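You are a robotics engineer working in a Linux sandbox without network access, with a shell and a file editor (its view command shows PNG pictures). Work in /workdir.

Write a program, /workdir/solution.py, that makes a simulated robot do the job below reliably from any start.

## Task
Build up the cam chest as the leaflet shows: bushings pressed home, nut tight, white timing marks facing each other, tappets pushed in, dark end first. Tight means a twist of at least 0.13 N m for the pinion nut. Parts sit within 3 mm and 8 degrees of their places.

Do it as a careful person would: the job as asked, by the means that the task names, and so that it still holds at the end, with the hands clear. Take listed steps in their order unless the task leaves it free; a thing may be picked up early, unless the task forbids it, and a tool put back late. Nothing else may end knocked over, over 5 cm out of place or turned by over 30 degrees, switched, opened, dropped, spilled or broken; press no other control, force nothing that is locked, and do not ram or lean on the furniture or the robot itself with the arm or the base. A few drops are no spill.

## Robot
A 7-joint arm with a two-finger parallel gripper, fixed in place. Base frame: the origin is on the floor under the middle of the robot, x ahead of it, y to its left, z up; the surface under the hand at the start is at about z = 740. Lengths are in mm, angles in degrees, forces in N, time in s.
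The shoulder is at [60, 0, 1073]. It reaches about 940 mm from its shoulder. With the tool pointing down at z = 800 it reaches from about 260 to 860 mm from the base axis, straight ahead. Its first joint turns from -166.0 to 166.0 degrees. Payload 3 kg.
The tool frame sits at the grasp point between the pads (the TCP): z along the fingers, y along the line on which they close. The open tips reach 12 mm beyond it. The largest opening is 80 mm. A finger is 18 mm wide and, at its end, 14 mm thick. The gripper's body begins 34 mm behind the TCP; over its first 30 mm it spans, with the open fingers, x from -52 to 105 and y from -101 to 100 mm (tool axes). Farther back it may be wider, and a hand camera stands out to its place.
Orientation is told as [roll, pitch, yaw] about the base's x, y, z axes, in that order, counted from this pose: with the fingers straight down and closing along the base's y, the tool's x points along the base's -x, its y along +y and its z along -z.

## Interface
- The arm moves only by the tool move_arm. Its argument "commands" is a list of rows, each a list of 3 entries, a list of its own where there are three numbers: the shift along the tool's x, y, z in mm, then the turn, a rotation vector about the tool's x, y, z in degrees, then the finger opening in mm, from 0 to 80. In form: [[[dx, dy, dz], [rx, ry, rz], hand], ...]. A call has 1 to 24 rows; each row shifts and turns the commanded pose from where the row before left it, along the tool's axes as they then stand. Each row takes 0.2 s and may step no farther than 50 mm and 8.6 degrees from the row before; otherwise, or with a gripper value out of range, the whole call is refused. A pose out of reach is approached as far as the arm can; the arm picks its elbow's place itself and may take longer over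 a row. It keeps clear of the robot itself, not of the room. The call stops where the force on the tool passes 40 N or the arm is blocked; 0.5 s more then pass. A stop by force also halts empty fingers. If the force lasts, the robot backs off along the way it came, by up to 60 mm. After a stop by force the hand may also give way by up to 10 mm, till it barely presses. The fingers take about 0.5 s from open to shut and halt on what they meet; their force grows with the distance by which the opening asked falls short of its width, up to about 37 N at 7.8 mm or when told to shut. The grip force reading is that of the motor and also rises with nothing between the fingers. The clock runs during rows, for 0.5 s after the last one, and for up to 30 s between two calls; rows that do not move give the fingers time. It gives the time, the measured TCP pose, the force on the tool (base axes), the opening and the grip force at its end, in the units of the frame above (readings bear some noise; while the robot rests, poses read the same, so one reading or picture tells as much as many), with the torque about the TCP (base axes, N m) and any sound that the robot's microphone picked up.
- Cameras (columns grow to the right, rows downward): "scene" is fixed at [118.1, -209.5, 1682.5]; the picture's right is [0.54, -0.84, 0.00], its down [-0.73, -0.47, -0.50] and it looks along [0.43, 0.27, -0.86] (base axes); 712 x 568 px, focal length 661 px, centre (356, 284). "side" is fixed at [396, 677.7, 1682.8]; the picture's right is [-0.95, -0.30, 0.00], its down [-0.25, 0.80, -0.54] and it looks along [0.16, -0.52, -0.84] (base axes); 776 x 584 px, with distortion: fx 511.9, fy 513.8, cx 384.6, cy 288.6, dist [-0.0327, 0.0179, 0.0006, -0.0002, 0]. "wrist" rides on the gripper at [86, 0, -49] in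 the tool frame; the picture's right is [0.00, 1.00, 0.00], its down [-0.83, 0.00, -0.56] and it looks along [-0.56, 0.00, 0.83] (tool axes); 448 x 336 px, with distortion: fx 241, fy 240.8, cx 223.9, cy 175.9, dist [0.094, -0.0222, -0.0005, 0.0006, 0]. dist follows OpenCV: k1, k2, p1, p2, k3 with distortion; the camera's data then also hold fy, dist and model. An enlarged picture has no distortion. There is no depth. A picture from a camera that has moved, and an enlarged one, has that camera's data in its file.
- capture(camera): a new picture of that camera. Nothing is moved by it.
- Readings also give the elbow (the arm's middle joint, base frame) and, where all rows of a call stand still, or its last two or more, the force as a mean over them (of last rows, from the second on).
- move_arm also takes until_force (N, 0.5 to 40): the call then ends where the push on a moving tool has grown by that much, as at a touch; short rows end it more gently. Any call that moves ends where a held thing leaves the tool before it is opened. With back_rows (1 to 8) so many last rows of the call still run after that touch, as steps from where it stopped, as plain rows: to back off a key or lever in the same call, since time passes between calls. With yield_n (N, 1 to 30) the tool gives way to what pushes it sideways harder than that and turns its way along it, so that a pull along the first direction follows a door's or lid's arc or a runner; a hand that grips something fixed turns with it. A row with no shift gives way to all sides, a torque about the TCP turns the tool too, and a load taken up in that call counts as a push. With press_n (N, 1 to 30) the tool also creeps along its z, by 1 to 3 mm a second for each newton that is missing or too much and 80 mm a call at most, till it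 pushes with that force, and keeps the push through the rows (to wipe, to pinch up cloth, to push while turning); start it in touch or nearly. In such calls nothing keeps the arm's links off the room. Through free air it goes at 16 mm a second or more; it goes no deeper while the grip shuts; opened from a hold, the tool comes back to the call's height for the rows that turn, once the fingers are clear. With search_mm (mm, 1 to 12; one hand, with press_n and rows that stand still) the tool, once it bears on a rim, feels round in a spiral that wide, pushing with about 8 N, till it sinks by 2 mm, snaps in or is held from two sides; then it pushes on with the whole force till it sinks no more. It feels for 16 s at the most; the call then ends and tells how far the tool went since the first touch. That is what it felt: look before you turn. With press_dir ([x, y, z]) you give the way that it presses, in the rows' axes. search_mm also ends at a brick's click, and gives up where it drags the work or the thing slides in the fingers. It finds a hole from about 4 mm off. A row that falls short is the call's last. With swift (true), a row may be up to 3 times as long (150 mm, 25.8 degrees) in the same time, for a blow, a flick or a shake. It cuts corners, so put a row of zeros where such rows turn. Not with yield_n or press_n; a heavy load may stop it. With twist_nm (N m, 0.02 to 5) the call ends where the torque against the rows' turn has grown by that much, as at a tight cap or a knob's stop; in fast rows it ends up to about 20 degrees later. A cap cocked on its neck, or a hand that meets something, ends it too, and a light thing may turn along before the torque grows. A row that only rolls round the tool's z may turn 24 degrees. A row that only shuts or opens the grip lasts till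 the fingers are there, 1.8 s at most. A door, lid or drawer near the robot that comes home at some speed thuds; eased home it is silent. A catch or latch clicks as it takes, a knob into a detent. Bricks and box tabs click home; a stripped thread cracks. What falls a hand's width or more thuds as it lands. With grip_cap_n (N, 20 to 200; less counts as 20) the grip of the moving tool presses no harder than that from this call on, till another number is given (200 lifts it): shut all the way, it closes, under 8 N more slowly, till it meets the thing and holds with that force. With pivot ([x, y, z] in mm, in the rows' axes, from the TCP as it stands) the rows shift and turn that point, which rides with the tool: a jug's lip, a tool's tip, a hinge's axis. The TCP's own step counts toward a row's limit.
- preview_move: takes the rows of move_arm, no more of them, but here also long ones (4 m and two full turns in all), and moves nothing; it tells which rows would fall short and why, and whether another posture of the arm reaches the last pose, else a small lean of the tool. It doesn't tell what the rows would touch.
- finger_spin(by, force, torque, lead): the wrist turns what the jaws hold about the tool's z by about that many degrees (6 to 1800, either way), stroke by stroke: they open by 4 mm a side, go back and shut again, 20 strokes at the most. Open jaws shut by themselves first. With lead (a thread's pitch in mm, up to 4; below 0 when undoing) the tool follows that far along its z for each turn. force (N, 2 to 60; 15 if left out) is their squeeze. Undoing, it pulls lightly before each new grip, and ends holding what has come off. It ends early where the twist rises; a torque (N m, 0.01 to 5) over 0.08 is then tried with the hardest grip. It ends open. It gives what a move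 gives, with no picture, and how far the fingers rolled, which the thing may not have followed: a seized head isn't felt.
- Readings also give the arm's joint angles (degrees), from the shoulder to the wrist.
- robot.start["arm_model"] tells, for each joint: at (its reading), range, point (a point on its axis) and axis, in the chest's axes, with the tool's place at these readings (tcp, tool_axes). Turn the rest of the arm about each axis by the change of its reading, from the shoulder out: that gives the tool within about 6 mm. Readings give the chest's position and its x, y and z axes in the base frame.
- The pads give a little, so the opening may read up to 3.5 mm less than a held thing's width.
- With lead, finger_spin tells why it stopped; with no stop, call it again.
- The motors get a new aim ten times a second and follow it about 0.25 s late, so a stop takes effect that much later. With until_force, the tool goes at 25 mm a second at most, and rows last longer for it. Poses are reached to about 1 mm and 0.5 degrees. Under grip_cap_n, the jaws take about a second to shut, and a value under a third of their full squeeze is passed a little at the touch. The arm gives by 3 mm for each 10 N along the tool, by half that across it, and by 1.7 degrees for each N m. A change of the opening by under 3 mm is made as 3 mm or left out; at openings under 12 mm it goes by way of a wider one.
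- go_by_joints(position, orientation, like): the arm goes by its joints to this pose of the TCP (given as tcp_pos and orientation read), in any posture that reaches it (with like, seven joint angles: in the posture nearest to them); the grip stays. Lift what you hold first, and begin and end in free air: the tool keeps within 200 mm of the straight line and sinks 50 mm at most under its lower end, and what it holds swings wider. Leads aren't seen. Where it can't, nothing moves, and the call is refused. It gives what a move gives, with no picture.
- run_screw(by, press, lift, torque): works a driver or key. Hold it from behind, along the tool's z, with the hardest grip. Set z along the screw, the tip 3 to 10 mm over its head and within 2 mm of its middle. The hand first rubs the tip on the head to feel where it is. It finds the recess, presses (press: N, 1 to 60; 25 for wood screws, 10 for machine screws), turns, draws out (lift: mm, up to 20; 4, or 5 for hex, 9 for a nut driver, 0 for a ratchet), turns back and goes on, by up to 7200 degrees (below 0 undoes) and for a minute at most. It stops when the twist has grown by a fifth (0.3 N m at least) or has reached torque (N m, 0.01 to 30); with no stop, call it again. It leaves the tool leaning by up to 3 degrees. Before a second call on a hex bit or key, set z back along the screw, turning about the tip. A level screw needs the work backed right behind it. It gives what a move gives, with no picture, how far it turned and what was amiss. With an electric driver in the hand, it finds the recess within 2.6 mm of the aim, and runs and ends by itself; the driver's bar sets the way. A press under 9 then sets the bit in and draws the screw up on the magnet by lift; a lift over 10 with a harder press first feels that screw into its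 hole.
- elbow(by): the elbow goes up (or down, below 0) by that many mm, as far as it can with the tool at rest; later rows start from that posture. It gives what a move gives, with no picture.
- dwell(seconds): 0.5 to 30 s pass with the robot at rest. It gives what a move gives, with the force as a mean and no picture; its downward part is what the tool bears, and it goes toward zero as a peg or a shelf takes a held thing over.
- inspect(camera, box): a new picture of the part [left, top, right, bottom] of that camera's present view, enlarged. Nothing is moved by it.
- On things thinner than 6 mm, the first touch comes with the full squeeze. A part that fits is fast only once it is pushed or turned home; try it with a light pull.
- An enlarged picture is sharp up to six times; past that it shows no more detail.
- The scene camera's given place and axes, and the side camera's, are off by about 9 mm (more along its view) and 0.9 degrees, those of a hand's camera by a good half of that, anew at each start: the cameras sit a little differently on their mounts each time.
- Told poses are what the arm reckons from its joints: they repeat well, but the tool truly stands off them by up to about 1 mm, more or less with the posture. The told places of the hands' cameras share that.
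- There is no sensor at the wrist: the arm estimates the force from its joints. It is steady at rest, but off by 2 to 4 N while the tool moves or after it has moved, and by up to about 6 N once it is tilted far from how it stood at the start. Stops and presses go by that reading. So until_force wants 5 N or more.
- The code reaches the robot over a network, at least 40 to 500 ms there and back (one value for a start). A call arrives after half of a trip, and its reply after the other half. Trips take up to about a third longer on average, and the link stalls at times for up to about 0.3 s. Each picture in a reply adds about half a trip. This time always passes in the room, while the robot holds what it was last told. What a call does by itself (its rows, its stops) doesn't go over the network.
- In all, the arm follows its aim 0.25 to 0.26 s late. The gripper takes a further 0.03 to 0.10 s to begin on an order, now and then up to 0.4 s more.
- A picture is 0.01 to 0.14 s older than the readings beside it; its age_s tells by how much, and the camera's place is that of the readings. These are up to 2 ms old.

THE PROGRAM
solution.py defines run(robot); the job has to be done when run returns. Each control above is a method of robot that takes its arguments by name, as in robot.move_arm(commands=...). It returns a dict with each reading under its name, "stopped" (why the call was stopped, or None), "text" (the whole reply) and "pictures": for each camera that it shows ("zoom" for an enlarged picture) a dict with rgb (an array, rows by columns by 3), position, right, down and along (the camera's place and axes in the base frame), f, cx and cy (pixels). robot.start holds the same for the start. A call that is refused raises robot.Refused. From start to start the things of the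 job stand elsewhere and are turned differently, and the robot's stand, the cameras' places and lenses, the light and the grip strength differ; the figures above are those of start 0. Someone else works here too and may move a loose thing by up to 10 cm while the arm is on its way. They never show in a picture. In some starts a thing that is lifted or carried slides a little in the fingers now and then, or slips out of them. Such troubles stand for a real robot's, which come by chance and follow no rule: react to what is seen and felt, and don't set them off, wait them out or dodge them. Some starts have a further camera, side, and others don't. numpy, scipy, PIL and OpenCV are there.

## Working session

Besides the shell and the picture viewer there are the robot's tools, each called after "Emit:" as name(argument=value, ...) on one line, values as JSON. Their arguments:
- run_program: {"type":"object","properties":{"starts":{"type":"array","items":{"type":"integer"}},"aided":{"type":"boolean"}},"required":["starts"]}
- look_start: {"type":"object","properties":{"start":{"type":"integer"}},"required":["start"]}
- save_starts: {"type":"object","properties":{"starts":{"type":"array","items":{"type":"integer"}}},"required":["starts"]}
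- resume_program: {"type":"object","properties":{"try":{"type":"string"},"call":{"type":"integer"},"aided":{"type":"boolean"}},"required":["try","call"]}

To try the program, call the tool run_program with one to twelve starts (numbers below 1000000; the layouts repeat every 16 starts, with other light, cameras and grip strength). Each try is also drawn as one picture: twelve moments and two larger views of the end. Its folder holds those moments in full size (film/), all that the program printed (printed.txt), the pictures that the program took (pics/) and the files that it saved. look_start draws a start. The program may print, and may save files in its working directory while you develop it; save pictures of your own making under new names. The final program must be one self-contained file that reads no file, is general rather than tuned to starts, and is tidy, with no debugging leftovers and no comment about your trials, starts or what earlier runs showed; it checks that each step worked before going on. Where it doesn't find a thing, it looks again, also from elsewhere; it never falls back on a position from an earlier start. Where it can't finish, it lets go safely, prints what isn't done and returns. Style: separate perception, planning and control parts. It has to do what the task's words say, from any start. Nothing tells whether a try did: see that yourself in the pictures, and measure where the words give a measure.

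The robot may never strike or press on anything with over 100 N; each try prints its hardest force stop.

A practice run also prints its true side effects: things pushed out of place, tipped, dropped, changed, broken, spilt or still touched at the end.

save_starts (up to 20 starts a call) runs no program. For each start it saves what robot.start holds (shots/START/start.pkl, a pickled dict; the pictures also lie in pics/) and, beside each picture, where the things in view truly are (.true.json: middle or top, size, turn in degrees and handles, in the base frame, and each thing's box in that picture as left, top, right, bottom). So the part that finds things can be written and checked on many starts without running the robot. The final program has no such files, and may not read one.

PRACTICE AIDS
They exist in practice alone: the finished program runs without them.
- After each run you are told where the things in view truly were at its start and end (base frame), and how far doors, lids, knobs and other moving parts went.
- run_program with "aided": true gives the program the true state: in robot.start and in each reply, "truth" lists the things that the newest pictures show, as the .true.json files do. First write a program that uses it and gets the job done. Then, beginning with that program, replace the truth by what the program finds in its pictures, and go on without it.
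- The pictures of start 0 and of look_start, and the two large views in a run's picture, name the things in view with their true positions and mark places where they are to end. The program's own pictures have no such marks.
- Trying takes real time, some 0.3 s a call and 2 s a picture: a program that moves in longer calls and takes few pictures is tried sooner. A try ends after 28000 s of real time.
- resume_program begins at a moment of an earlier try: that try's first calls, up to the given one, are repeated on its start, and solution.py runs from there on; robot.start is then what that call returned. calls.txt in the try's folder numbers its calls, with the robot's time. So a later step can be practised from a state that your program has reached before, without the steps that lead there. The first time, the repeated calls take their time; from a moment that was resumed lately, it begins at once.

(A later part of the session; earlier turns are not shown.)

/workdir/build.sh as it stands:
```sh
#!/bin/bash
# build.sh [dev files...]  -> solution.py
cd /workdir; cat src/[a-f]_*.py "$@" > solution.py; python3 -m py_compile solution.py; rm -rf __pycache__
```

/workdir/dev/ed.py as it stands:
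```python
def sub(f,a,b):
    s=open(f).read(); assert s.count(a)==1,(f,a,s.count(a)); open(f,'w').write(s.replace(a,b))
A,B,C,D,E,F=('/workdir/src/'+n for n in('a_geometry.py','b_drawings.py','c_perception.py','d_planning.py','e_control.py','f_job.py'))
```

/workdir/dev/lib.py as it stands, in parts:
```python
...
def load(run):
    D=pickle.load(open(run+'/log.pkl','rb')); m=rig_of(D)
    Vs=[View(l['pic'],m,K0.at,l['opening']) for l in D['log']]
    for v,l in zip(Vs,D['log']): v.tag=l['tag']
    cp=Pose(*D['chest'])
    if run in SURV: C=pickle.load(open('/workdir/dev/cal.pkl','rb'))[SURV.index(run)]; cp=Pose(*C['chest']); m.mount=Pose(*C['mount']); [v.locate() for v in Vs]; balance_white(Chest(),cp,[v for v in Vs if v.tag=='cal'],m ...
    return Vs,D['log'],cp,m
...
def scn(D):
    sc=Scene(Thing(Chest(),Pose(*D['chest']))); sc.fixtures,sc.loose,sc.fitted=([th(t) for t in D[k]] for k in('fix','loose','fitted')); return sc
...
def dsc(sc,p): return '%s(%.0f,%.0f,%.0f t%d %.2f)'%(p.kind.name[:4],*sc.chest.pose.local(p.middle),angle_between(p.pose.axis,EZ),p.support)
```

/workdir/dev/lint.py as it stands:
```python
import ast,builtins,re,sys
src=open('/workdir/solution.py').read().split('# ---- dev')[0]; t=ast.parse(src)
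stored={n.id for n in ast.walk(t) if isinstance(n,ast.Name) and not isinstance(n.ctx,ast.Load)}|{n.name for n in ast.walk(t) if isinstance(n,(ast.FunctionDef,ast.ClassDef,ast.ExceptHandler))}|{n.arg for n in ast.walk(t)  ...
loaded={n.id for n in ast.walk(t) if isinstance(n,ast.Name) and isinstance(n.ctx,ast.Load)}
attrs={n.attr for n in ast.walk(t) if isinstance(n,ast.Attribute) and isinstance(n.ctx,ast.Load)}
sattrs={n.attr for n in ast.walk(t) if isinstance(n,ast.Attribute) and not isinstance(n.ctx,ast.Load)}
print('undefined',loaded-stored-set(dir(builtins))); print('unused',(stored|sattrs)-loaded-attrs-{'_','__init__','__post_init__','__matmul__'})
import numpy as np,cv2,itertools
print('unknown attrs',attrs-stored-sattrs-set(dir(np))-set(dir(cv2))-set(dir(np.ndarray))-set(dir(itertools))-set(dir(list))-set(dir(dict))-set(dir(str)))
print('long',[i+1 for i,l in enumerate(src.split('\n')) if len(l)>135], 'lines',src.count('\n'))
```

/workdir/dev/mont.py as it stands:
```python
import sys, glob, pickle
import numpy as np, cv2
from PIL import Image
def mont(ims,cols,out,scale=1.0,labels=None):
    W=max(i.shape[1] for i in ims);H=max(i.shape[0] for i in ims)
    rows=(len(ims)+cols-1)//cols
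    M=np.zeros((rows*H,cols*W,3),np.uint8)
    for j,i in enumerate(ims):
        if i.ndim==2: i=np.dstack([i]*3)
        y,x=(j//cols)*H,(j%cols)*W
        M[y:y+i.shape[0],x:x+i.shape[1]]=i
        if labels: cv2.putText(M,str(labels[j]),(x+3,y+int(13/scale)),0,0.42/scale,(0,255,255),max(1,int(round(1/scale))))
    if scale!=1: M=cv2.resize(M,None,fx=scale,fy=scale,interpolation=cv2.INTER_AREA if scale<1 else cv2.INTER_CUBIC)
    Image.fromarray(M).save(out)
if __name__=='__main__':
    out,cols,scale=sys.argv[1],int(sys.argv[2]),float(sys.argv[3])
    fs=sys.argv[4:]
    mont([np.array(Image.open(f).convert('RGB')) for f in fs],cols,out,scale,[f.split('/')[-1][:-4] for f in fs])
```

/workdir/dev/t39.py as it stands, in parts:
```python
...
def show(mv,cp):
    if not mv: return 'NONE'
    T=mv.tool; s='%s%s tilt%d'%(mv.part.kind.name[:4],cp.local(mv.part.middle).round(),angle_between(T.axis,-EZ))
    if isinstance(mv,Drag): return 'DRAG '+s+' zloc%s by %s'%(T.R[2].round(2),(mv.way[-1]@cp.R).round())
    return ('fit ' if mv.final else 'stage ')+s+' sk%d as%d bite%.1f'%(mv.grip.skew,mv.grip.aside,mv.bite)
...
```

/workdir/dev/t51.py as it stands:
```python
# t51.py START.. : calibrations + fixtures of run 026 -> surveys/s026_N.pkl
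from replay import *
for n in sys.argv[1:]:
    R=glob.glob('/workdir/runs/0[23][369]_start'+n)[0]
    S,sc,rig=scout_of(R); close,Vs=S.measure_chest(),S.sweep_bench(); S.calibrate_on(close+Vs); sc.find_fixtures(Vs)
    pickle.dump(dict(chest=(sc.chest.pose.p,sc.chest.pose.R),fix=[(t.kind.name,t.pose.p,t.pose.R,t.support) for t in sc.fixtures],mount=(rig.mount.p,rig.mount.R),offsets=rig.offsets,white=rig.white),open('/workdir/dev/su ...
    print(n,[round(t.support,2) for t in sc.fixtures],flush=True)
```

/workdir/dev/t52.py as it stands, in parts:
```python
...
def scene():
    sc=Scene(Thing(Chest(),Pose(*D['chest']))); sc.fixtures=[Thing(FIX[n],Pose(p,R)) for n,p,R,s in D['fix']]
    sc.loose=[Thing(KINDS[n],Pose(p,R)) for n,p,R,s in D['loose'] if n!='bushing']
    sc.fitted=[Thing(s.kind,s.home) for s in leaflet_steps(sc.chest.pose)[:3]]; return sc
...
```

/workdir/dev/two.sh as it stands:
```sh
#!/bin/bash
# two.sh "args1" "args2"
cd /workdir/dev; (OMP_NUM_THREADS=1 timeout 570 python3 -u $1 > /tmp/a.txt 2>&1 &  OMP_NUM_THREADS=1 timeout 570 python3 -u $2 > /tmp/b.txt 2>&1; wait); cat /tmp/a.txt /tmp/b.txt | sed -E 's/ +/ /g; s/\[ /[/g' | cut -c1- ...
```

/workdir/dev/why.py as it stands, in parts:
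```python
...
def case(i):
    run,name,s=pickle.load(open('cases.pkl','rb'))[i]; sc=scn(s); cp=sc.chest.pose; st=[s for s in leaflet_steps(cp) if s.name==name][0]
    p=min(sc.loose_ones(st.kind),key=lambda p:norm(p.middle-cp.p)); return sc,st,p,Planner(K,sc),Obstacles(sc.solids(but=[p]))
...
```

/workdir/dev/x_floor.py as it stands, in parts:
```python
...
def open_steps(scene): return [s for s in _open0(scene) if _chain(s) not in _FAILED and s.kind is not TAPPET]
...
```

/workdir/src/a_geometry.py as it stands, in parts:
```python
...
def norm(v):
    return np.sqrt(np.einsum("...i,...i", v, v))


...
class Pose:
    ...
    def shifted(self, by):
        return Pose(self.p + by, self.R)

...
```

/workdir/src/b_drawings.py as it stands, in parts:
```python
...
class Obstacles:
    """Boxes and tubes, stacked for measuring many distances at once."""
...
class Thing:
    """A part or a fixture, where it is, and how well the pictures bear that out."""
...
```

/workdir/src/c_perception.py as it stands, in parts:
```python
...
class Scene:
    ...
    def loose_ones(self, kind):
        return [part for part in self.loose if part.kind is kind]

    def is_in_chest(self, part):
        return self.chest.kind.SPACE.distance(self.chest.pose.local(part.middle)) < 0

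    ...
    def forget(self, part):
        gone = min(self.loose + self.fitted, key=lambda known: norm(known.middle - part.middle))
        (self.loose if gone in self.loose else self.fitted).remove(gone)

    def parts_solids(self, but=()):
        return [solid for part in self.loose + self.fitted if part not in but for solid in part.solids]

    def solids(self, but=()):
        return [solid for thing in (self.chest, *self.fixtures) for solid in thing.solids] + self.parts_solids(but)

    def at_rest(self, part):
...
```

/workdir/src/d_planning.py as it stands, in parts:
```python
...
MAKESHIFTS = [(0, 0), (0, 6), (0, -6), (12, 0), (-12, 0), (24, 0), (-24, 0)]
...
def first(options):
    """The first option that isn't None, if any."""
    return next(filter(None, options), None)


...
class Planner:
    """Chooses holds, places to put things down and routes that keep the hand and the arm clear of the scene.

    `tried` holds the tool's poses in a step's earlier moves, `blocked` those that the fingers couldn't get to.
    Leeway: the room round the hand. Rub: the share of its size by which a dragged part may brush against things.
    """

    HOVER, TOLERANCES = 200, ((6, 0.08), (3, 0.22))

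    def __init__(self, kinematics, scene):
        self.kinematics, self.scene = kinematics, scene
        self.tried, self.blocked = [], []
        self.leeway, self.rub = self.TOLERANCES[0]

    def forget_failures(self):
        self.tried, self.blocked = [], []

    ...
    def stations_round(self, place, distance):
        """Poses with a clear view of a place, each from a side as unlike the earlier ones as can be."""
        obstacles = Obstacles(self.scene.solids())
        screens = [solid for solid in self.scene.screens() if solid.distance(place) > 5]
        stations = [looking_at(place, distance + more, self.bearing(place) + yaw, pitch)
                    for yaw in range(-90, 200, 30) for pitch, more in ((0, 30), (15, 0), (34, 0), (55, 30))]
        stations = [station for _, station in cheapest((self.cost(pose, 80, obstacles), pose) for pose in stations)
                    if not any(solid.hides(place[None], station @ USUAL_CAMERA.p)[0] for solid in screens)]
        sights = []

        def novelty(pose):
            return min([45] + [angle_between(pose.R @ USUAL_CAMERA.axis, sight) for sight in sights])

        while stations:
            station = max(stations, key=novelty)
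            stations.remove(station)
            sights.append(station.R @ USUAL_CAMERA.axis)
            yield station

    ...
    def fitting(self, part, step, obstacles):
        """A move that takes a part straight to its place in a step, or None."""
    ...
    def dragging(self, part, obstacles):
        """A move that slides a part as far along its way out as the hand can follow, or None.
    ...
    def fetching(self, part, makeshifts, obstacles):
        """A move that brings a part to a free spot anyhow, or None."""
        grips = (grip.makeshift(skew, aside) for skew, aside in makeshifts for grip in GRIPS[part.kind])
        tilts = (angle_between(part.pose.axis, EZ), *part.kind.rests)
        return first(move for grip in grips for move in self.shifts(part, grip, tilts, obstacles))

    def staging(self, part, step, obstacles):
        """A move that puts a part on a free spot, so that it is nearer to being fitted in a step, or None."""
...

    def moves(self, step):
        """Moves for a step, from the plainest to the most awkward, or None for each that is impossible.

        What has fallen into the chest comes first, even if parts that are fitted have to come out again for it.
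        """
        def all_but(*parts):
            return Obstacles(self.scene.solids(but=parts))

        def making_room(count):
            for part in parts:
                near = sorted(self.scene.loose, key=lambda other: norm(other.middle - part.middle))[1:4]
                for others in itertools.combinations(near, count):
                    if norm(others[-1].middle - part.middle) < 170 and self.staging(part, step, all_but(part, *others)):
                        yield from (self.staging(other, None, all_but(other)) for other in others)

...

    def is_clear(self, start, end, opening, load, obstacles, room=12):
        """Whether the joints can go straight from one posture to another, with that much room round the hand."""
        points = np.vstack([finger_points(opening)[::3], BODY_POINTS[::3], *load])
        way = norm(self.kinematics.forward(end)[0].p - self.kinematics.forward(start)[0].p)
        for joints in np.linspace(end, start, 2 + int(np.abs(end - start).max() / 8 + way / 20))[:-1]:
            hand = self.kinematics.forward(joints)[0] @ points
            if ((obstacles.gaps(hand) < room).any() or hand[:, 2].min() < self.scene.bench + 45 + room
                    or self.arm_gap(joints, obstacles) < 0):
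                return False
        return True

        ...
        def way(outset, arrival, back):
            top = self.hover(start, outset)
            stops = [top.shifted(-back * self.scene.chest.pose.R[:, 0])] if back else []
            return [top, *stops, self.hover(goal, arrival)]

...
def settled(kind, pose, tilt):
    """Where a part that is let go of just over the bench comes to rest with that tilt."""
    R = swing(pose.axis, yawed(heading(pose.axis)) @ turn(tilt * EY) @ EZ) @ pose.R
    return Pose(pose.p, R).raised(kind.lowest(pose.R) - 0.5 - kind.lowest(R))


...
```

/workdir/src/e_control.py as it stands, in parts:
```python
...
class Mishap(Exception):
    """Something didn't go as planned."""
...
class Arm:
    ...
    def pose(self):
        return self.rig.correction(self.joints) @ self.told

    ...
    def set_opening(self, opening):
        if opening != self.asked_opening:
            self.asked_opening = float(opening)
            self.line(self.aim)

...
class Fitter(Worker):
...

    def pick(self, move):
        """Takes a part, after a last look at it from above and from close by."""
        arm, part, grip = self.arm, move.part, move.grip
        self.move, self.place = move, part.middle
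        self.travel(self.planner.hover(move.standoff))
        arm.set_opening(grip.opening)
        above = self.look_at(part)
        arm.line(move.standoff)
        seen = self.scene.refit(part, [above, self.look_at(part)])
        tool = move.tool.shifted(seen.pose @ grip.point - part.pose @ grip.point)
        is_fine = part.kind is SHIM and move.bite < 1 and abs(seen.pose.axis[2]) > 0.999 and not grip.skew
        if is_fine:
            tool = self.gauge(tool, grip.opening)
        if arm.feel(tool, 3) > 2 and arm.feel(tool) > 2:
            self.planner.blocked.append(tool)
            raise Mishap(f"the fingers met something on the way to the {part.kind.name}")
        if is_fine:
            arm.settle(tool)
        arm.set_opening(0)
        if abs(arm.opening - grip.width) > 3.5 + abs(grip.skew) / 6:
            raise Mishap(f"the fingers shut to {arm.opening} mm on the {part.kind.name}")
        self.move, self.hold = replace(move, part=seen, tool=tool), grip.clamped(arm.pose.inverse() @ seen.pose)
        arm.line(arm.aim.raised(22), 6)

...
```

```bash
cd /workdir && awk '/STEP blue shim/{f=1} f' runs/035_start149/out.txt | grep -n "" | sed -n 14,70p | cut -c1-260
```

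```text
14:    #930 1814s slide_in/offer/carry  [567.51 -37.29 880.08] e [-0.3  0.2  0.2] F [-1.0, -1.0, 1.5] op 25.9 30.8  
15:  inhand shim 297 at [-0.2 -0.   8.3] d [-0. -0.  0.] [-0.   0.1  0. ] sup 0.65 | free [-0.5 -0.   0.4] [ 0.  -0.3 -0. ] 0.66 14
16:    #932 1815s slide_in/offer  [568.51 -37.99 879.98] e None F [-0.1, -0.9, 0.8] op 32.9 0.1  
17:    #933 1816s slide_in/offer/set_opening  [568.51 -37.99 880.08] e [-0.  -0.   0.1] F [-0.3, -0.9, 0.8] op 0.0 24.5  
18:DROP shim [-11.  92. 132.]
19:blue shim: dropped
20:    #934 1817s back_out  [568.51 -37.99 879.98] e [ 0.  0. -0.] F [-0.5, -0.8, 0.9] op 0.0 24.2  
21:    #935 1818s back_out/set_opening  [568.01 -37.79 879.88] e [-0.5  0.2 -0.1] F [-1.1, 2.4, 1.5] op 6.0 0.0  
22:    #936 1820s back_out  [567.82 -37.58 904.18] e [-0.6  0.4  0.2] F [-3.1, 0.1, -0.5] op 6.0 0.0  
23:    #937 1821s back_out/rise  [567.32 -37.47 940.07] e [-0.9  0.4  0.5] F [-3.6, -0.3, 2.2] op 6.0 0.1  
24:    #938 1822s search/look_round/set_opening  [567.52 -37.47 940.07] e [-0.5  0.3  0.4] F [-3.7, -0.1, 2.1] op 80.0 0.0  
25:    #939 1827s search/look_round/travel  [613.71 -69.39 917.67] e [-0.1 -0.6  0.1] F [-1.9, 1.9, 2.4] op 80.0 0.0  
26:    #941 1833s search/look_round/travel  [545.14  11.33 917.88] e [0.1 0.2 0.3] F [-0.2, -0.8, 0.5] op 80.0 0.1  
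27:    #943 1837s search/look_round/travel  [538.1  -82.97 917.38] e [ 0.2  0.2 -0.2] F [-1.6, 1.8, -0.2] op 80.0 0.0  
28:  stock [298] 3 r0 1s | doubt shim(30,77,90 t46 0.26)
29:    #945 1840s search/take_stock/look_round/travel  [ 632.22 -101.28  988.47] e [-0.1  0.7  0.2] F [-2.9, 0.7, 0.9] op 80.0 0.0  
30:    #947 1846s search/take_stock/look_round/travel  [586.94  -3.06 988.67] e [ 0.1 -0.4  0.4] F [-1.0, 0.8, 0.2] op 80.0 0.1  
31:    #949 1849s search/take_stock/look_round/travel  [560.22 -75.36 988.77] e [ 0.3 -0.3  0.5] F [-1.1, 1.8, 0.4] op 80.0 0.2  
32:  stock [301] 3 r0 2s | doubt
33:  stock [298] 3 r80 0s shim(-7,91,80 t18 0.72) | doubt
34:  plan shim(-7,91,80 t18 0.72) 0s lee6 ('shim', 'picktilt 18', 'lean 0', 'bite 0.5', 'final')
35:    #951 1856s pick/travel  [565.   -31.83 939.09] e [ 0.4  0.4 -0.5] F [-3.7, -0.7, 0.8] op 80.0 0.1  
36:    #952 1857s pick/set_opening  [565.   -31.93 939.59] e [0.3 0.2 0.1] F [-4.7, 0.2, 1.2] op 32.4 0.0  
37:  refit shim [304] d [-0.05  0.07 -0.01] [-0.  -0.1  0.1] sup 0.83
38:    #954 1858s pick  [564.59 -32.13 859.11] e [-0.   0.1  0.6] F [-2.9, -0.6, 1.1] op 32.4 0.0  
39:  refit shim [305] d [ 0.3   0.21 -0.01] [ 0.  -0.1  0.2] sup 0.74
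40:  refit shim [304, 305] d [ 0.    0.15 -0.11] [-0.2 -0.6  0.5] sup 0.76
41:    #956 1861s pick/feel [7] [570.78 -37.84 832.61] e [-0.7 -0.2  0.7] F [-3.5, 1.6, 0.4] op 32.4 0.0  
42:    #957 1863s pick/set_opening  [571.88 -35.13 838.41] e [0.6 2.6 6.4] F [-4.0, 0.2, 6.4] op 4.9 31.1 stops so far=1, the hardest at 84 N stopped in row 1=the force on the tool passed its limit at 84 N (the readings are from after the stop); the commanded 
43:blue shim: the arm was stopped: stopped in row 1: the force on the tool passed its limit at 84 N (the readings are from after the stop); the commanded pose is now the measured one
44:    #958 1864s back_out  [571.88 -35.63 839.31] e [-0.  -0.5  0.9] F [-3.1, 0.8, 3.4] op 4.9 31.0 stops so far=1, the hardest at 84 N  
45:    #959 1864s back_out/set_opening  [571.98 -35.63 837.21] e [ 0.1 -0.4 -1.4] F [-2.8, -1.0, 1.0] op 10.9 0.2 stops so far=1, the hardest at 84 N  
46:    #960 1866s back_out  [570.98 -36.03 861.6 ] e [-0.9 -0.7 -0.7] F [-3.5, 2.3, 1.1] op 10.9 0.0 stops so far=1, the hardest at 84 N  
47:    #961 1867s back_out/rise  [571.2  -36.44 938.49] e [-0.5 -0.9 -1.1] F [-1.6, 0.4, -0.1] op 10.9 0.1 stops so far=1, the hardest at 84 N  
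48:    #962 1868s search/look_round/set_opening  [570.8  -36.24 939.09] e [-0.8 -0.5 -0.2] F [-1.0, 0.5, -0.6] op 79.8 0.1 stops so far=1, the hardest at 84 N  
49:    #963 1870s search/look_round/travel  [617.22 -69.68 978.07] e [-0.   0.  -0.2] F [-2.4, 1.6, 0.9] op 79.8 0.1 stops so far=1, the hardest at 84 N  
50:    #965 1876s search/look_round/travel  [548.94  10.25 978.37] e [ 0.4 -0.1  0.1] F [-1.5, 0.6, 1.3] op 79.8 0.0 stops so far=1, the hardest at 84 N  
51:    #967 1881s search/look_round/travel  [541.22 -83.55 978.37] e [-0.1  0.4  0.1] F [-2.7, 1.4, 0.1] op 79.8 0.1 stops so far=1, the hardest at 84 N  
52:  stock [306] 3 r0 0s shim(-17,93,79 t14 0.70) | doubt
53:  plan shim(-17,93,79 t14 0.70) 0s lee6 ('shim', 'picktilt 14', 'lean 0', 'bite 0.5', 'final')
54:    #969 1885s pick/travel  [555.91 -33.26 939.9 ] e [-0.   0.5  0.3] F [-1.2, 0.3, -0.7] op 79.8 0.2 stops so far=1, the hardest at 84 N  
55:    #970 1886s pick/set_opening  [555.91 -33.46 939.9 ] e [-0.   0.2  0.2] F [-1.3, 0.4, -0.5] op 31.8 0.1 stops so far=1, the hardest at 84 N  
56:  refit shim [309] d [ 0.16 -0.36 -0.03] [-0.2  0.  -0.4] sup 0.88
57:    #972 1887s pick  [556.5  -34.18 857.11] e [ 0.6 -0.4 -0.8] F [-0.7, 1.1, 3.1] op 31.8 0.1 stops so far=1, the hardest at 84 N  
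58:  refit shim [310] d [ 0.12 -0.29  0.07] [-0.4 -0.3 -0.4] sup 0.80
59:  refit shim [309, 310] d [ 0.13 -0.32  0.05] [-0.4 -0.3 -0.5] sup 0.84
60:    #974 1890s pick/feel [7] [562.   -37.39 829.82] e [-0.2 -0.3 -1. ] F [-3.2, 0.1, 1.9] op 31.8 0.1 stops so far=1, the hardest at 84 N  
61:    #975 1892s pick/set_opening  [562.1  -37.49 830.92] e [-0.1 -0.4  0.4] F [-2.6, 0.1, 1.7] op 25.3 30.6 stops so far=1, the hardest at 84 N  
62:    #976 1893s pick  [562.2  -37.29 852.62] e [ 0.1 -0.1 -0. ] F [-2.0, 2.3, 0.7] op 25.3 31.0 stops so far=1, the hardest at 84 N  
63:    #977 1894s slide_in/offer/carry  [561.9  -37.18 879.01] e [-0.3  0.1 -0.6] F [-3.1, 1.4, 0.9] op 25.3 30.5 stops so far=1, the hardest at 84 N  
64:  inhand shim 311 at [ 2.8 -0.  11.3] d [-0.1 -0.  -0.3] [0.1 0.6 0.1] sup 0.76 | free [-0.5 -0.  -0. ] [0.1 0.4 0.1] 0.76 14
65:    #979 1900s slide_in/offer/carry/travel  [ 600.26 -207.51  884.18] e [ 0.6 -0.7 -0. ] F [-2.8, 1.3, 1.9] op 25.3 30.9 stops so far=1, the hardest at 84 N  
66:    #980 1900s slide_in/offer/carry  [ 600.16 -207.31  884.18] e [ 0.5 -0.5 -0. ] F [-2.8, 1.2, 1.7] op 25.3 31.1 stops so far=1, the hardest at 84 N  
67:  inhand shim 312 at [ 2.8 -0.  11.3] d [ 0. -0.  0.] [ 0.  -0.1 -0. ] sup 0.73 | free [ 0. -0.  0.] [ 0.  -0.1 -0. ] 0.73 14
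68:    #982 1903s slide_in/offer/feel [10] [ 599.55 -206.71  859.08] e [-0.2  0.3  0.1] F [-2.2, 1.1, 3.3] op 25.3 30.9 stops so far=1, the hardest at 84 N  
69:    #983 1907s slide_in/ease_in/feel [7] [ 599.75 -206.92  839.38] e [0.  0.1 0.9] F [-1.9, 1.7, 2.5] op 25.3 30.6 stops so far=1, the hardest at 84 N  
70:  inhand shim 313 at [ 2.8 -0.1 11.3] d [ 0. -0. -0.] [-0.   0.5  0. ] sup 0.80 | free [ 0. -0. -0.] [-0.   0.5  0. ] 0.80 14
```

```bash
cd /workdir && awk '/STEP yellow shim/{f=1} f' runs/035_start145/out.txt | grep -v "^    #" | cut -c1-200 | head -60
```

```text
STEP yellow shim cpu 110
  plan shim(-16,-267,17 t0 0.58) 1s lee6 ('shim', 'picktilt 0', 'lean 0', 'bite 4.0', 'final')
  refit shim [183] d [0.33 0.   0.01] [ 0. -0.  0.] sup 0.73
  refit shim [184] d [0.6  0.06 0.01] [-0.  0.  0.] sup 0.69
  refit shim [183, 184] d [0.34 0.07 0.21] [ 0. -0.  0.] sup 0.72
  inhand shim 185 at [-0.3 -0.   7.9] d [-0.  -0.  -0.3] [ 0.   0.7 -0. ] sup 0.70 | free [-0.6 -0.   0.1] [ 0.   0.3 -0. ] 0.71 14
  inhand shim 186 at [-0.3 -0.   7.9] d [-0. -0.  0.] [ 0.  -0.1 -0. ] sup 0.66 | free [-1.8 -0.   1.2] [ 0.  -1.8  0. ] 0.68 14
DROP shim [ 32.  33. 133.]
yellow shim: dropped
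  HOME False shim [187] [ 0.07 -0.01 18.17] [0.  0.1 0. ] 0.12
  HOME False shim [188, 189, 190] [-0.01  0.02 -0.77] [-0. -0.  0.] 0.16
  stock [191] 3 r0 0s | doubt
  stock [191] 3 r80 10s | doubt shim(24,-7,97 t63 0.29) shim(49,46,48 t76 0.24) shim(16,22,96 t48 0.24) shim(51,44,48 t65 0.24)
  stock [194] 3 r0 1s | doubt shim(14,-210,13 t61 0.27)
  stock [197] 3 r0 0s shim(45,49,40 t0 0.45) | doubt
  plan shim(21,79,82 t0 1.00) 595s lee3 ('shim', 'picktilt 0', 'lean 0', 'bite -0.3', ('stage', array([-170.,  410.,    0.]), 0))
  refit shim [200, 201] d [-0.02  0.14  0.09] [-0. -0. -0.] sup 0.72
  inhand shim 202 at [-0.1 -0.  11.4] d [-0.1 -0.  -0.6] [ 0.   1.2 -0. ] sup 0.70 | free [-0.2 -0.  -0.5] [-0.   1.6  0. ] 0.70 14
  inhand shim 203 at [-0.1 -0.  11.4] d [-0. -0. -0.] [ 0.   0.2 -0. ] sup 0.66 | free [-1.6 -0.   1. ] [ 0.  -1.2  0. ] 0.67 14
  stock [204] 3 r0 0s shim(-170,410,1 t0 0.67) | doubt
STEP red shim cpu 721
  plan red (21,79,67 t0 1.00) 514s lee3 ('red cam gear', 'picktilt 0', 'lean 0', 'bite 9.5', ('stage', array([-150.,  310.,    0.]), 0))
  refit red cam gear [207] d [0.19 0.14 0.13] [-0.  -0.  -0.3] sup 0.63
  refit red cam gear [208] d [ 0.25 -0.09  0.23] [-0.  -0.  -0.3] sup 0.66
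  refit red cam gear [207, 208] d [0.23 0.06 0.17] [-0.  -0.  -0.3] sup 0.65
  inhand red cam gear 209 at [-0.3 -0.   2.4] d [-0.1 -0.  -0.2] [-0.  -0.4 -0.3] sup 0.54 | free [-0.2 -0.  -0.1] [-0.  -0.8 -0.3] 0.54 14
  inhand red cam gear 210 at [-0.3 -0.   2.5] d [-0.  -0.   0.1] [0.1 0.2 0. ] sup 0.66 | free [-0.1 -0.   0.2] [0.1 0.3 0. ] 0.66 14
  stock [211] 3 r0 0s red (-150,309,36 t0 0.60) | doubt
STEP red cam gear cpu 1236
  plan red (-150,309,36 t0 0.60) 217s lee6 ('red cam gear', 'picktilt 0', 'lean 0', 'bite 9.5', 'final')
  refit red cam gear [214] d [-0.   -0.24 -0.  ] [-0.  -0.  -0.2] sup 0.64
  refit red cam gear [215] d [ 0.19 -0.01  0.11] [-0.   0.  -0.2] sup 0.63
  refit red cam gear [214, 215] d [-0.13 -0.15  0.28] [-0.   0.  -0.3] sup 0.62
  inhand red cam gear 216 at [ 0.3 -0.   2.3] d [-0.1 -0.  -0.4] [ 0.2 -0.5 -0.1] sup 0.67 | free [-0.7 -0.  -0. ] [ 0.2 -0.1 -0.2] 0.67 14
  inhand red cam gear 217 at [ 0.3 -0.   1.9] d [-0.  -0.  -0.4] [ 0.1 -2.6  0.1] sup 0.55 | free [ 0.4 -0.  -1. ] [-0.  -4.7 -0. ] 0.56 14
  inhand red cam gear 218 at [ 0.3 -0.   1.9] d [ 0. -0. -0.] [ 0.1 -0.5  0.2] sup 0.54 | free [ 0.1  0.  -0.1] [ 0.1 -0.4  0.1] 0.53 14
  inhand red cam gear 219 at [ 0.4 -0.1  2.2] d [ 0.1 -0.   0.3] [0.1 3.1 0.1] sup 0.58 | free [-0.7 -0.   0.8] [ 0.1  3.7 -0.1] 0.59 14
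  inhand red cam gear 220 at [ 0.4 -0.1  2.2] d [-0. -0.  0.] [0. 0. 0.] sup 0.57 | free [-0.9 -0.   0.5] [ 0.   0.5 -0.1] 0.58 14
  inhand red cam gear 221 at [ 0.4 -0.1  2.2] d [-0.  -0.  -0.1] [-0.  0. -0.] sup 0.60 | free [-0.6 -0.   0.3] [-0.   0.4 -0.1] 0.60 14
  inhand red cam gear 222 at [ 0.4 -0.1  2.1] d [ 0. -0. -0.] [-0.  -0.7  0. ] sup 0.65 | free [ 0.2 -0.  -0.2] [-0.  -0.9  0. ] 0.65 14
  HOME True red cam gear [223] [0.   0.   0.17] [-0.1  0.1  3.6] 0.62
STEP red shim cpu 1456
  plan red (21,79,67 t0 1.00) 568s lee3 ('red cam gear', 'picktilt 0', 'lean 0', 'bite 9.5', ('stage', array([-150.,  310.,    0.]), 0))
  refit red cam gear [224] d [ 0.1  -0.03  0.04] [-0.  -0.   3.7] sup 0.63
  refit red cam gear [225] d [-0.    0.06  0.29] [-0.  -0.   3.7] sup 0.67
  refit red cam gear [224, 225] d [-0.02 -0.14  0.39] [-0.  -0.   3.8] sup 0.66
  inhand red cam gear 226 at [ 0.2 -0.   1.9] d [-0. -0. -0.] [ 0.  -0.3 -0.3] sup 0.55 | free [-1.  -0.   0.6] [ 0.1  0.1 -0.3] 0.55 14
  inhand red cam gear 227 at [ 0.2 -0.   2.1] d [-0.  -0.   0.1] [ 0.1 -0.1 -0. ] sup 0.63 | free [-0.5 -0.   0.3] [ 0.1  0.2 -0. ] 0.64 14
  stock [228] 3 r0 0s red (-150,309,36 t0 0.58) | doubt
STEP red cam gear cpu 2025
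  plan red (-150,309,36 t0 0.58) 225s lee6 ('red cam gear', 'picktilt 0', 'lean 0', 'bite 9.5', 'final')
  refit red cam gear [231] d [-0.07 -0.21 -0.03] [-0.   0.  -0.3] sup 0.65
  refit red cam gear [232] d [ 0.38 -0.2   0.16] [-0.  -0.  -0.2] sup 0.64
  refit red cam gear [231, 232] d [-0.18 -0.24  0.45] [-0.  -0.  -0.3] sup 0.61
  inhand red cam gear 233 at [ 0.8 -0.   2.3] d [-0.  -0.  -0.2] [ 0.2 -0.6  0. ] sup 0.65 | free [-0.8 -0.   0.3] [ 0.2 -0.1 -0.1] 0.66 14
  inhand red cam gear 234 at [ 0.7 -0.   2.3] d [-0. -0. -0.] [ 0.  -0.1  0. ] sup 0.55 | free [-1.2 -0.   0.8] [ 0.   0.6 -0.1] 0.55 14
  inhand red cam gear 235 at [ 0.8 -0.1  2.1] d [ 0.1 -0.  -0.2] [-0.  -0.9  0.1] sup 0.65 | free [ 0.1 -0.  -0.1] [-0.  -0.5  0.1] 0.64 14
  HOME True red cam gear [236] [-0.   -0.09  0.45] [ 0.2  0.1 -0.1] 0.61
STEP red shim cpu 2252
  plan red (21,79,67 t0 1.00) 579s lee3 ('red cam gear', 'picktilt 0', 'lean 0', 'bite 9.5', ('stage', array([-150.,  310.,    0.]), 0))
```

```bash
cd /workdir/dev; cat > t69.py <<'E'
from why import *
C=pickle.load(open('cases.pkl','rb'))[:20]
for run,pick in (('035_start145',[('yellow shim',1),('red cam gear',1)]),('035_start146',[('pinion',2),('pinion',4)])):
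    D=pickle.load(open(f'/workdir/runs/{run}/log.pkl','rb')); E=[e for e in D['ev'] if e['ev']=='plan']; L=[]
    for l in open(f'/workdir/runs/{run}/out.txt'):
        if l.startswith('STEP'): name=l[5:].split(' cpu')[0]
        if l.startswith('  plan'): L.append(name)
    for name,k in pick:
        e=[e for e,n in zip(E,L) if n==name][k]; sc=scn(e['scene']); print(len(C),run,name,[dsc(sc,p) for p in sc.loose if sc.is_in_chest(p)],len(sc.fitted)); C.append((run,name,e['scene']))
pickle.dump(C,open('cases.pkl','wb'))
E
python3 t69.py; cat > t70.py <<'E'
from why import *
from t39 import show
for i in map(int,sys.argv[1:]):
    sc,st,p,P,ob=case(i); cp=sc.chest.pose
    for P.leeway,P.rub in P.TOLERANCES:
        for name,f in (('stage',lambda:P.staging(p,None,ob)),('drag',lambda:P.dragging(p,ob)),('fetch',lambda:P.fetching(p,MAKESHIFTS[1:],ob))):
            t=time.time(); mv=f(); print(i,P.leeway,name,show(mv,cp),'%.0fs'%(time.time()-t),flush=True)
E
./two.sh "t70.py 22" "t70.py 23"
```

```text
20 035_start145 yellow shim ['shim(45,50,41 t0 0.45)'] 12
21 035_start145 red cam gear ['shim(45,50,41 t0 0.45)'] 10
22 035_start146 pinion ['pini(5,56,45 t0 0.58)'] 5
23 035_start146 pinion ['pini(6,56,45 t0 0.59)'] 5
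22 6 stage NONE 6s
22 6 drag NONE 0s
22 6 fetch NONE 9s
22 3 stage NONE 5s
22 3 drag DRAG pini[5. 56. 45.] tilt13 zloc[-0.23 0.03 -0.97] by [28. -4. 0.] 6s
22 3 fetch NONE 9s
23 6 stage NONE 6s
23 6 drag DRAG pini[6. 56. 45.] tilt16 zloc[-0.28 0.04 -0.96] by [28. -4. 0.] 6s
23 6 fetch NONE 8s
23 3 stage NONE 5s
23 3 drag DRAG pini[6. 56. 45.] tilt17 zloc[-0.28 0.09 -0.96] by [28. -4. 0.] 7s
23 3 fetch NONE 9s
```

```bash
cd /workdir/dev && sed 's/cp=sc.chest.pose$/cp=sc.chest.pose; ob=Obstacles(sc.solids(but=[p]+[t for t in sc.fitted if t.kind is WORM]))/' t70.py > t71.py && ./two.sh "t71.py 22" "t71.py 23"
```

```text
22 6 stage NONE 5s
22 6 drag NONE 0s
22 6 fetch NONE 7s
22 3 stage NONE 5s
22 3 drag DRAG pini[5. 56. 45.] tilt8 zloc[-0.14 0.05 -0.99] by [28. -4. 0.] 7s
22 3 fetch NONE 8s
23 6 stage NONE 5s
23 6 drag DRAG pini[6. 56. 45.] tilt12 zloc[-0.15 -0.16 -0.98] by [28. -4. 0.] 6s
23 6 fetch NONE 8s
23 3 stage NONE 6s
23 3 drag DRAG pini[6. 56. 45.] tilt13 zloc[-0.22 0.09 -0.97] by [28. -4. 0.] 7s
23 3 fetch NONE 8s
```

```bash
cd /workdir/dev && grep -n "\.solids(\|def solids" ../src/*.py; cat > e.py <<'E'
from ed import *
s=open(D).read()
a=s.index('    def moves(self, step):'); b=s.index('    def is_clear(')
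s=s[:a]+'''    def making_room(self, part, step, count):
        """A move that clears away one of so many loose neighbours without which a part could be taken, or None."""
        near = sorted(self.scene.loose, key=lambda other: norm(other.middle - part.middle))[1:4]
        near = [other for other in near if norm(other.middle - part.middle) < 170]
        return first(self.staging(other, None, self.scene.obstacles(other))
                     for others in itertools.combinations(near, count)
                     if self.staging(part, step, self.scene.obstacles(part, *others)) for other in others)

    def freeing(self, part, *covers):
        """A move that gets a part out of the chest, or nearer to that, if these covers are off. Or None."""
        obstacles = self.scene.obstacles(part, *covers)
        return self.staging(part, None, obstacles) or self.dragging(part, obstacles)

    def uncovering(self, part):
        """A move that takes out again one of the fitted parts under which a part has fallen, or None."""
        covers = self.scene.covers(part)
        if covers and self.freeing(part, *covers):
            return self.staging(covers[0], None, self.scene.obstacles(covers[0]))
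        return None

    def rescues(self, part):
        yield self.freeing(part) or self.uncovering(part)

    def moves(self, step):
        """Moves for a step, from the plainest to the most awkward, or None for each that is impossible."""
        parts, all_but = self.scene.loose_ones(step.kind), self.scene.obstacles
        parts = list(filter(self.scene.is_in_chest, parts)) or parts
        parts.sort(key=lambda part: norm(part.middle - self.kinematics.shoulder))
        yield from (self.fitting(part, step, all_but(part)) for part in parts)
        yield from (self.staging(part, step, all_but(part)) for part in parts)
        yield from (self.making_room(part, step, 1) for part in parts)
        yield from (self.dragging(part, all_but(part)) for part in parts)
        yield from map(self.uncovering, parts)
        yield from (self.fetching(part, MAKESHIFTS[1:], all_but(part)) for part in parts)
        yield from (self.making_room(part, step, 2) for part in parts)

    def first_of(self, moves, purpose):
        """The first of these moves, or None. As a last resort the hand passes closer and failed picks are repeated."""
        for tolerance in self.TOLERANCES:
            self.leeway, self.rub = tolerance
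            if move := first(moves(purpose)):
                return move
            self.forget_failures()
        return None

    def plan(self, step):
        """The next move for a step, or None. Whatever has fallen into the chest comes first."""
        for part in filter(self.scene.is_in_chest, self.scene.loose):
            if part.kind is not step.kind and part not in self.stuck:
                if move := self.first_of(self.rescues, part):
                    return move
                self.stuck.append(part)
        return self.first_of(self.moves, step)

'''+s[b:]
s=s.replace('Obstacles(self.scene.solids())','self.scene.obstacles()')
open(D,'w').write(s)
sub(D,'''        self.tried, self.blocked = [], []
        self.leeway''','''        self.tried, self.blocked, self.stuck = [], [], []
        self.leeway''')
sub(D,'''    `tried` holds the tool's poses in a step's earlier moves, `blocked` those that the fingers couldn't get to.
    Leeway: the room round the hand. Rub: the share of its size by which a dragged part may brush against things.
''','''    `tried` holds the tool's poses in a step's earlier moves, `blocked` those that the fingers couldn't get to, and
    `stuck` the fallen parts that have to wait for their own step.
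    Leeway: the room round the hand. Rub: the share of its size by which a dragged part may brush against things.
''')
sub(E,'Obstacles(self.scene.solids())','self.scene.obstacles()')
sub(C,'''    def solids(self, but=()):
        return [solid for thing in (self.chest, *self.fixtures) for solid in thing.solids] + self.parts_solids(but)
''','''    def obstacles(self, *but):
        """All that is on the bench, except for some parts."""
        fixed = [solid for thing in (self.chest, *self.fixtures) for solid in thing.solids]
        return Obstacles(fixed + self.parts_solids(but))
''')
sub(E,'''        arm.set_opening(0)
        if abs(arm.opening - grip.width) > 3.5 + abs(grip.skew) / 6:
            raise Mishap(f"the fingers shut to {arm.opening} mm on the {part.kind.name}")
        self.move, self.hold''','''        self.clasp(grip)
        self.move, self.hold''')
sub(E,'''    def pick(self, move):
''','''    def clasp(self, grip):
        """Shuts the fingers: all the way only once they have met the part, so that they can't lever it on edge."""
        doubt = 3.5 + abs(grip.skew) / 6
        for opening in (grip.width - doubt - 2, 0):
            self.arm.set_opening(opening if opening > 8 else 0)
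            if abs(self.arm.opening - grip.width) > doubt:
                raise Mishap(f"the fingers shut to {self.arm.opening} mm on the {self.move.part.kind.name}")

    def pick(self, move):
''')
s=open('lib.py').read()
if 'Scene.solids' not in s: open('lib.py','a').write("Scene.solids=lambda self,but=(): [solid for thing in (self.chest, *self.fixtures) for solid in thing.solids] + self.parts_solids(but)\n")
E
python3 e.py; cd ..; ./build.sh; python3 dev/lint.py; grep -n "solids(" dev/dbg.py dev/drop.py dev/x_floor.py; grep -h "pick/set_opening" runs/035_start14[38]/out.txt | awk '{for(i=1;i<=NF;i++) if($i=="op") print $(i+1),$(i+2)}' | awk '$2>10' | sort -n | awk '{printf "%s/%s ",$1,$2}'
```

```text
../src/b_drawings.py:249:    def solids(self):
../src/c_perception.py:591:    def solids(self, but=()):
../src/d_planning.py:196:        obstacles = Obstacles(self.scene.solids())
../src/d_planning.py:321:        obstacles = Obstacles(self.scene.solids())
../src/d_planning.py:328:        obstacles = Obstacles(self.scene.solids())
../src/d_planning.py:427:            return Obstacles(self.scene.solids(but=parts))
../src/d_planning.py:480:        obstacles, kinematics = Obstacles(self.scene.solids()), self.kinematics
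../src/d_planning.py:500:        obstacles = Obstacles(self.scene.solids())
../src/e_control.py:408:        obstacles = Obstacles(self.scene.solids())
undefined set()
unused {None, 'run'}
unknown attrs {'normal', 'as_rotvec', 'uniform', 'from_iterable', 'Refused', 'gaussian_filter1d', 'inspect', 'from_matrix', 'as_euler', 'eigvals', 'default_rng', 'maximum_filter', 'from_euler', 'as_matrix'}
long [] lines 2436
15.6/29.4 15.6/29.5 15.6/29.7 15.6/29.8 15.6/30.4 15.6/30.5 15.6/30.5 15.6/30.6 15.6/37.0 15.6/37.2 15.6/37.2 15.8/36.5 15.8/36.9 15.8/37.2 16.3/37.3 16.4/30.6 23.8/30.0 24.1/38.0 24.2/30.3 24.6/30.1 24.6/30.3 24.6/37.2 24.8/36.7 24.8/36.7 24.8/36.8 24.8/36.9 24.8/37.0 25.0/29.6 25.0/29.8 25.0/29.9 25.0/30.0 25.0/30.1 25.0/30.2 25.0/30.3 25.0/30.3 25.0/30.4 25.0/30.4 25.1/36.8 25.2/36.5 25.5/37.1 25.7/30.0 25.7/30.0 25.7/30.1 25.8/36.7 25.8/37.0 26.4/36.7 26.5/30.1 26.5/30.2 30.4/29.8 30.4/37.0 
```

```bash
cd /workdir/dev && cat > e.py <<'E'
from ed import *
sub(D,'''        yield self.freeing(part) or self.uncovering(part)
''','''        yield self.freeing(part)
        yield self.uncovering(part)
''')
E
python3 e.py; cat > t72.py <<'E'
# play a case out on paper till the fallen part is out
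from lib import *
from t39 import show,K
for i in map(int,sys.argv[1:]):
    run,name,s=pickle.load(open('cases.pkl','rb'))[i]; sc=scn(s); cp=sc.chest.pose; P=Planner(K,sc)
    for _ in range(9):
        if not any(map(sc.is_in_chest,sc.loose)): break
        st=open_steps(sc)[0]; t=time.time(); mv=P.plan(st); print(i,st.name,':',show(mv,cp),'lee',P.leeway,'%.0fs'%(time.time()-t),flush=True)
        if not mv: break
        sc.forget(mv.part)
        if isinstance(mv,Drag): sc.loose.append(Thing(mv.part.kind,mv.part.pose.shifted(mv.way[-1])))
        elif mv.final: sc.fitted.append(Thing(st.kind,st.home))
        else: sc.loose.append(Thing(mv.part.kind,settled(mv.part.kind,mv.target,mv.tilt)))
E
./two.sh "t72.py 21 16" "t72.py 10 17"
```

```text
21 red cam gear : DRAG shim[45. 50. 41.] tilt25 zloc[0.4 0.15 -0.9 ] by [-8. -0. -0.] lee 3 377s
10 red shim : NONE lee 3 170s
17 worm : stage blue[21. -79. 67.] tilt0 sk0 as0 bite9.5 lee 6 113s
17 worm : DRAG shim[44. -105. 41.] tilt3 zloc[-0.05 0.04 -1. ] by [4. 20. 0.] lee 6 24s
17 worm : stage shim[48. -85. 41.] tilt0 sk0 as0 bite-0.3 lee 6 5s
17 worm : DRAG worm[-8. -54. 52.] tilt1 zloc[0. -0.02 -1. ] by [48. -0. 0.] lee 3 74s
17 worm : stage worm[40. -54. 52.] tilt11 sk0 as0 bite4.0 lee 6 8s
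```

```bash
cd /workdir/dev; cat > t73.py <<'E'
from lib import *
from t39 import show,K
def timed(name):
    old=getattr(Planner,name)
    def f(s,*a):
        t=time.time(); r=old(s,*a); print('   ',name,a[0].kind.name,'lee',s.leeway,'ok' if r is not None else None,len(r) if name=='way_out' and r is not None else '','%.0fs'%(time.time()-t),flush=True); return r
    setattr(Planner,name,f)
for n in ('staging','way_out','dragging'): timed(n)
for i in map(int,sys.argv[1:]):
    run,name,s=pickle.load(open('cases.pkl','rb'))[i]; sc=scn(s); cp=sc.chest.pose; P=Planner(K,sc)
    st=open_steps(sc)[0]; mv=P.plan(st); print(i,st.name,show(mv,cp))
E
./two.sh "t73.py 21" "t73.py 10 16"
```

```text
 staging shim lee 6 None 23s
 way_out shim lee 6 None 87s
 dragging shim lee 6 None 87s
 staging shim lee 6 None 21s
 way_out shim lee 6 None 82s
 dragging shim lee 6 None 82s
 staging shim lee 3 None 26s
 way_out shim lee 3 ok 17 98s
 dragging shim lee 3 ok 106s
21 red cam gear DRAG shim[45. 50. 41.] tilt25 zloc[0.4 0.15 -0.9 ] by [-8. -0. -0.]
 staging shim lee 6 None 24s
 way_out shim lee 6 None 0s
 dragging shim lee 6 None 0s
 staging shim lee 6 None 18s
 way_out shim lee 6 None 0s
 dragging shim lee 6 None 0s
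 staging shim lee 3 None 24s
 way_out shim lee 3 None 0s
 dragging shim lee 3 None 0s
 staging shim lee 3 None 19s
 way_out shim lee 3 None 0s
 dragging shim lee 3 None 0s
10 red shim NONE
 staging worm lee 6 None 7s
 staging worm lee 6 None 6s
 staging worm lee 6 None 7s
 staging worm lee 6 None 7s
 way_out worm lee 6 None 0s
 dragging worm lee 6 None 0s
 staging worm lee 6 None 6s
 staging worm lee 6 None 6s
 staging worm lee 6 None 7s
 staging worm lee 3 None 7s
 staging worm lee 3 None 6s
 staging worm lee 3 None 7s
 staging worm lee 3 None 7s
 way_out worm lee 3 ok 5 0s
 dragging worm lee 3 ok 7s
16 worm DRAG worm[-8. -54. 52.] tilt6 zloc[-0.06 -0.09 -0.99] by [32. 8. 0.]
```

```bash
cd /workdir/dev && ./two.sh "t43.py 0 1 2 3 4 5 6 7" "t43.py 8 9 10 11 12 13 14 15" | tr '\n' ';'; cd ..; ./build.sh; awk 'length>120' solution.py; python3 dev/lint.py; md5sum solution.py; cp -r src dev/bak/src_ctx14b; ps aux | grep "python3 -u" | head -3
```

```text
0 22 32;1 20 14;2 21 20;3 20 15;4 20 16;5 21 23;6 20 15;7 21 21;8 22 27;9 20 16;10 19 13;11 23 21;12 20 16;13 22 22;14 21 15;15 22 27;undefined set()
unused {None, 'run'}
unknown attrs {'Refused', 'from_matrix', 'gaussian_filter1d', 'as_rotvec', 'default_rng', 'inspect', 'from_euler', 'uniform', 'eigvals', 'maximum_filter', 'as_euler', 'normal', 'from_iterable', 'as_matrix'}
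long [] lines 2437
e8c28d389ac9e65edbd610a42ce19b88  solution.py
agent     9060  0.0  0.0   4320  2688 ?        S    00:37   0:00 grep python3 -u
```

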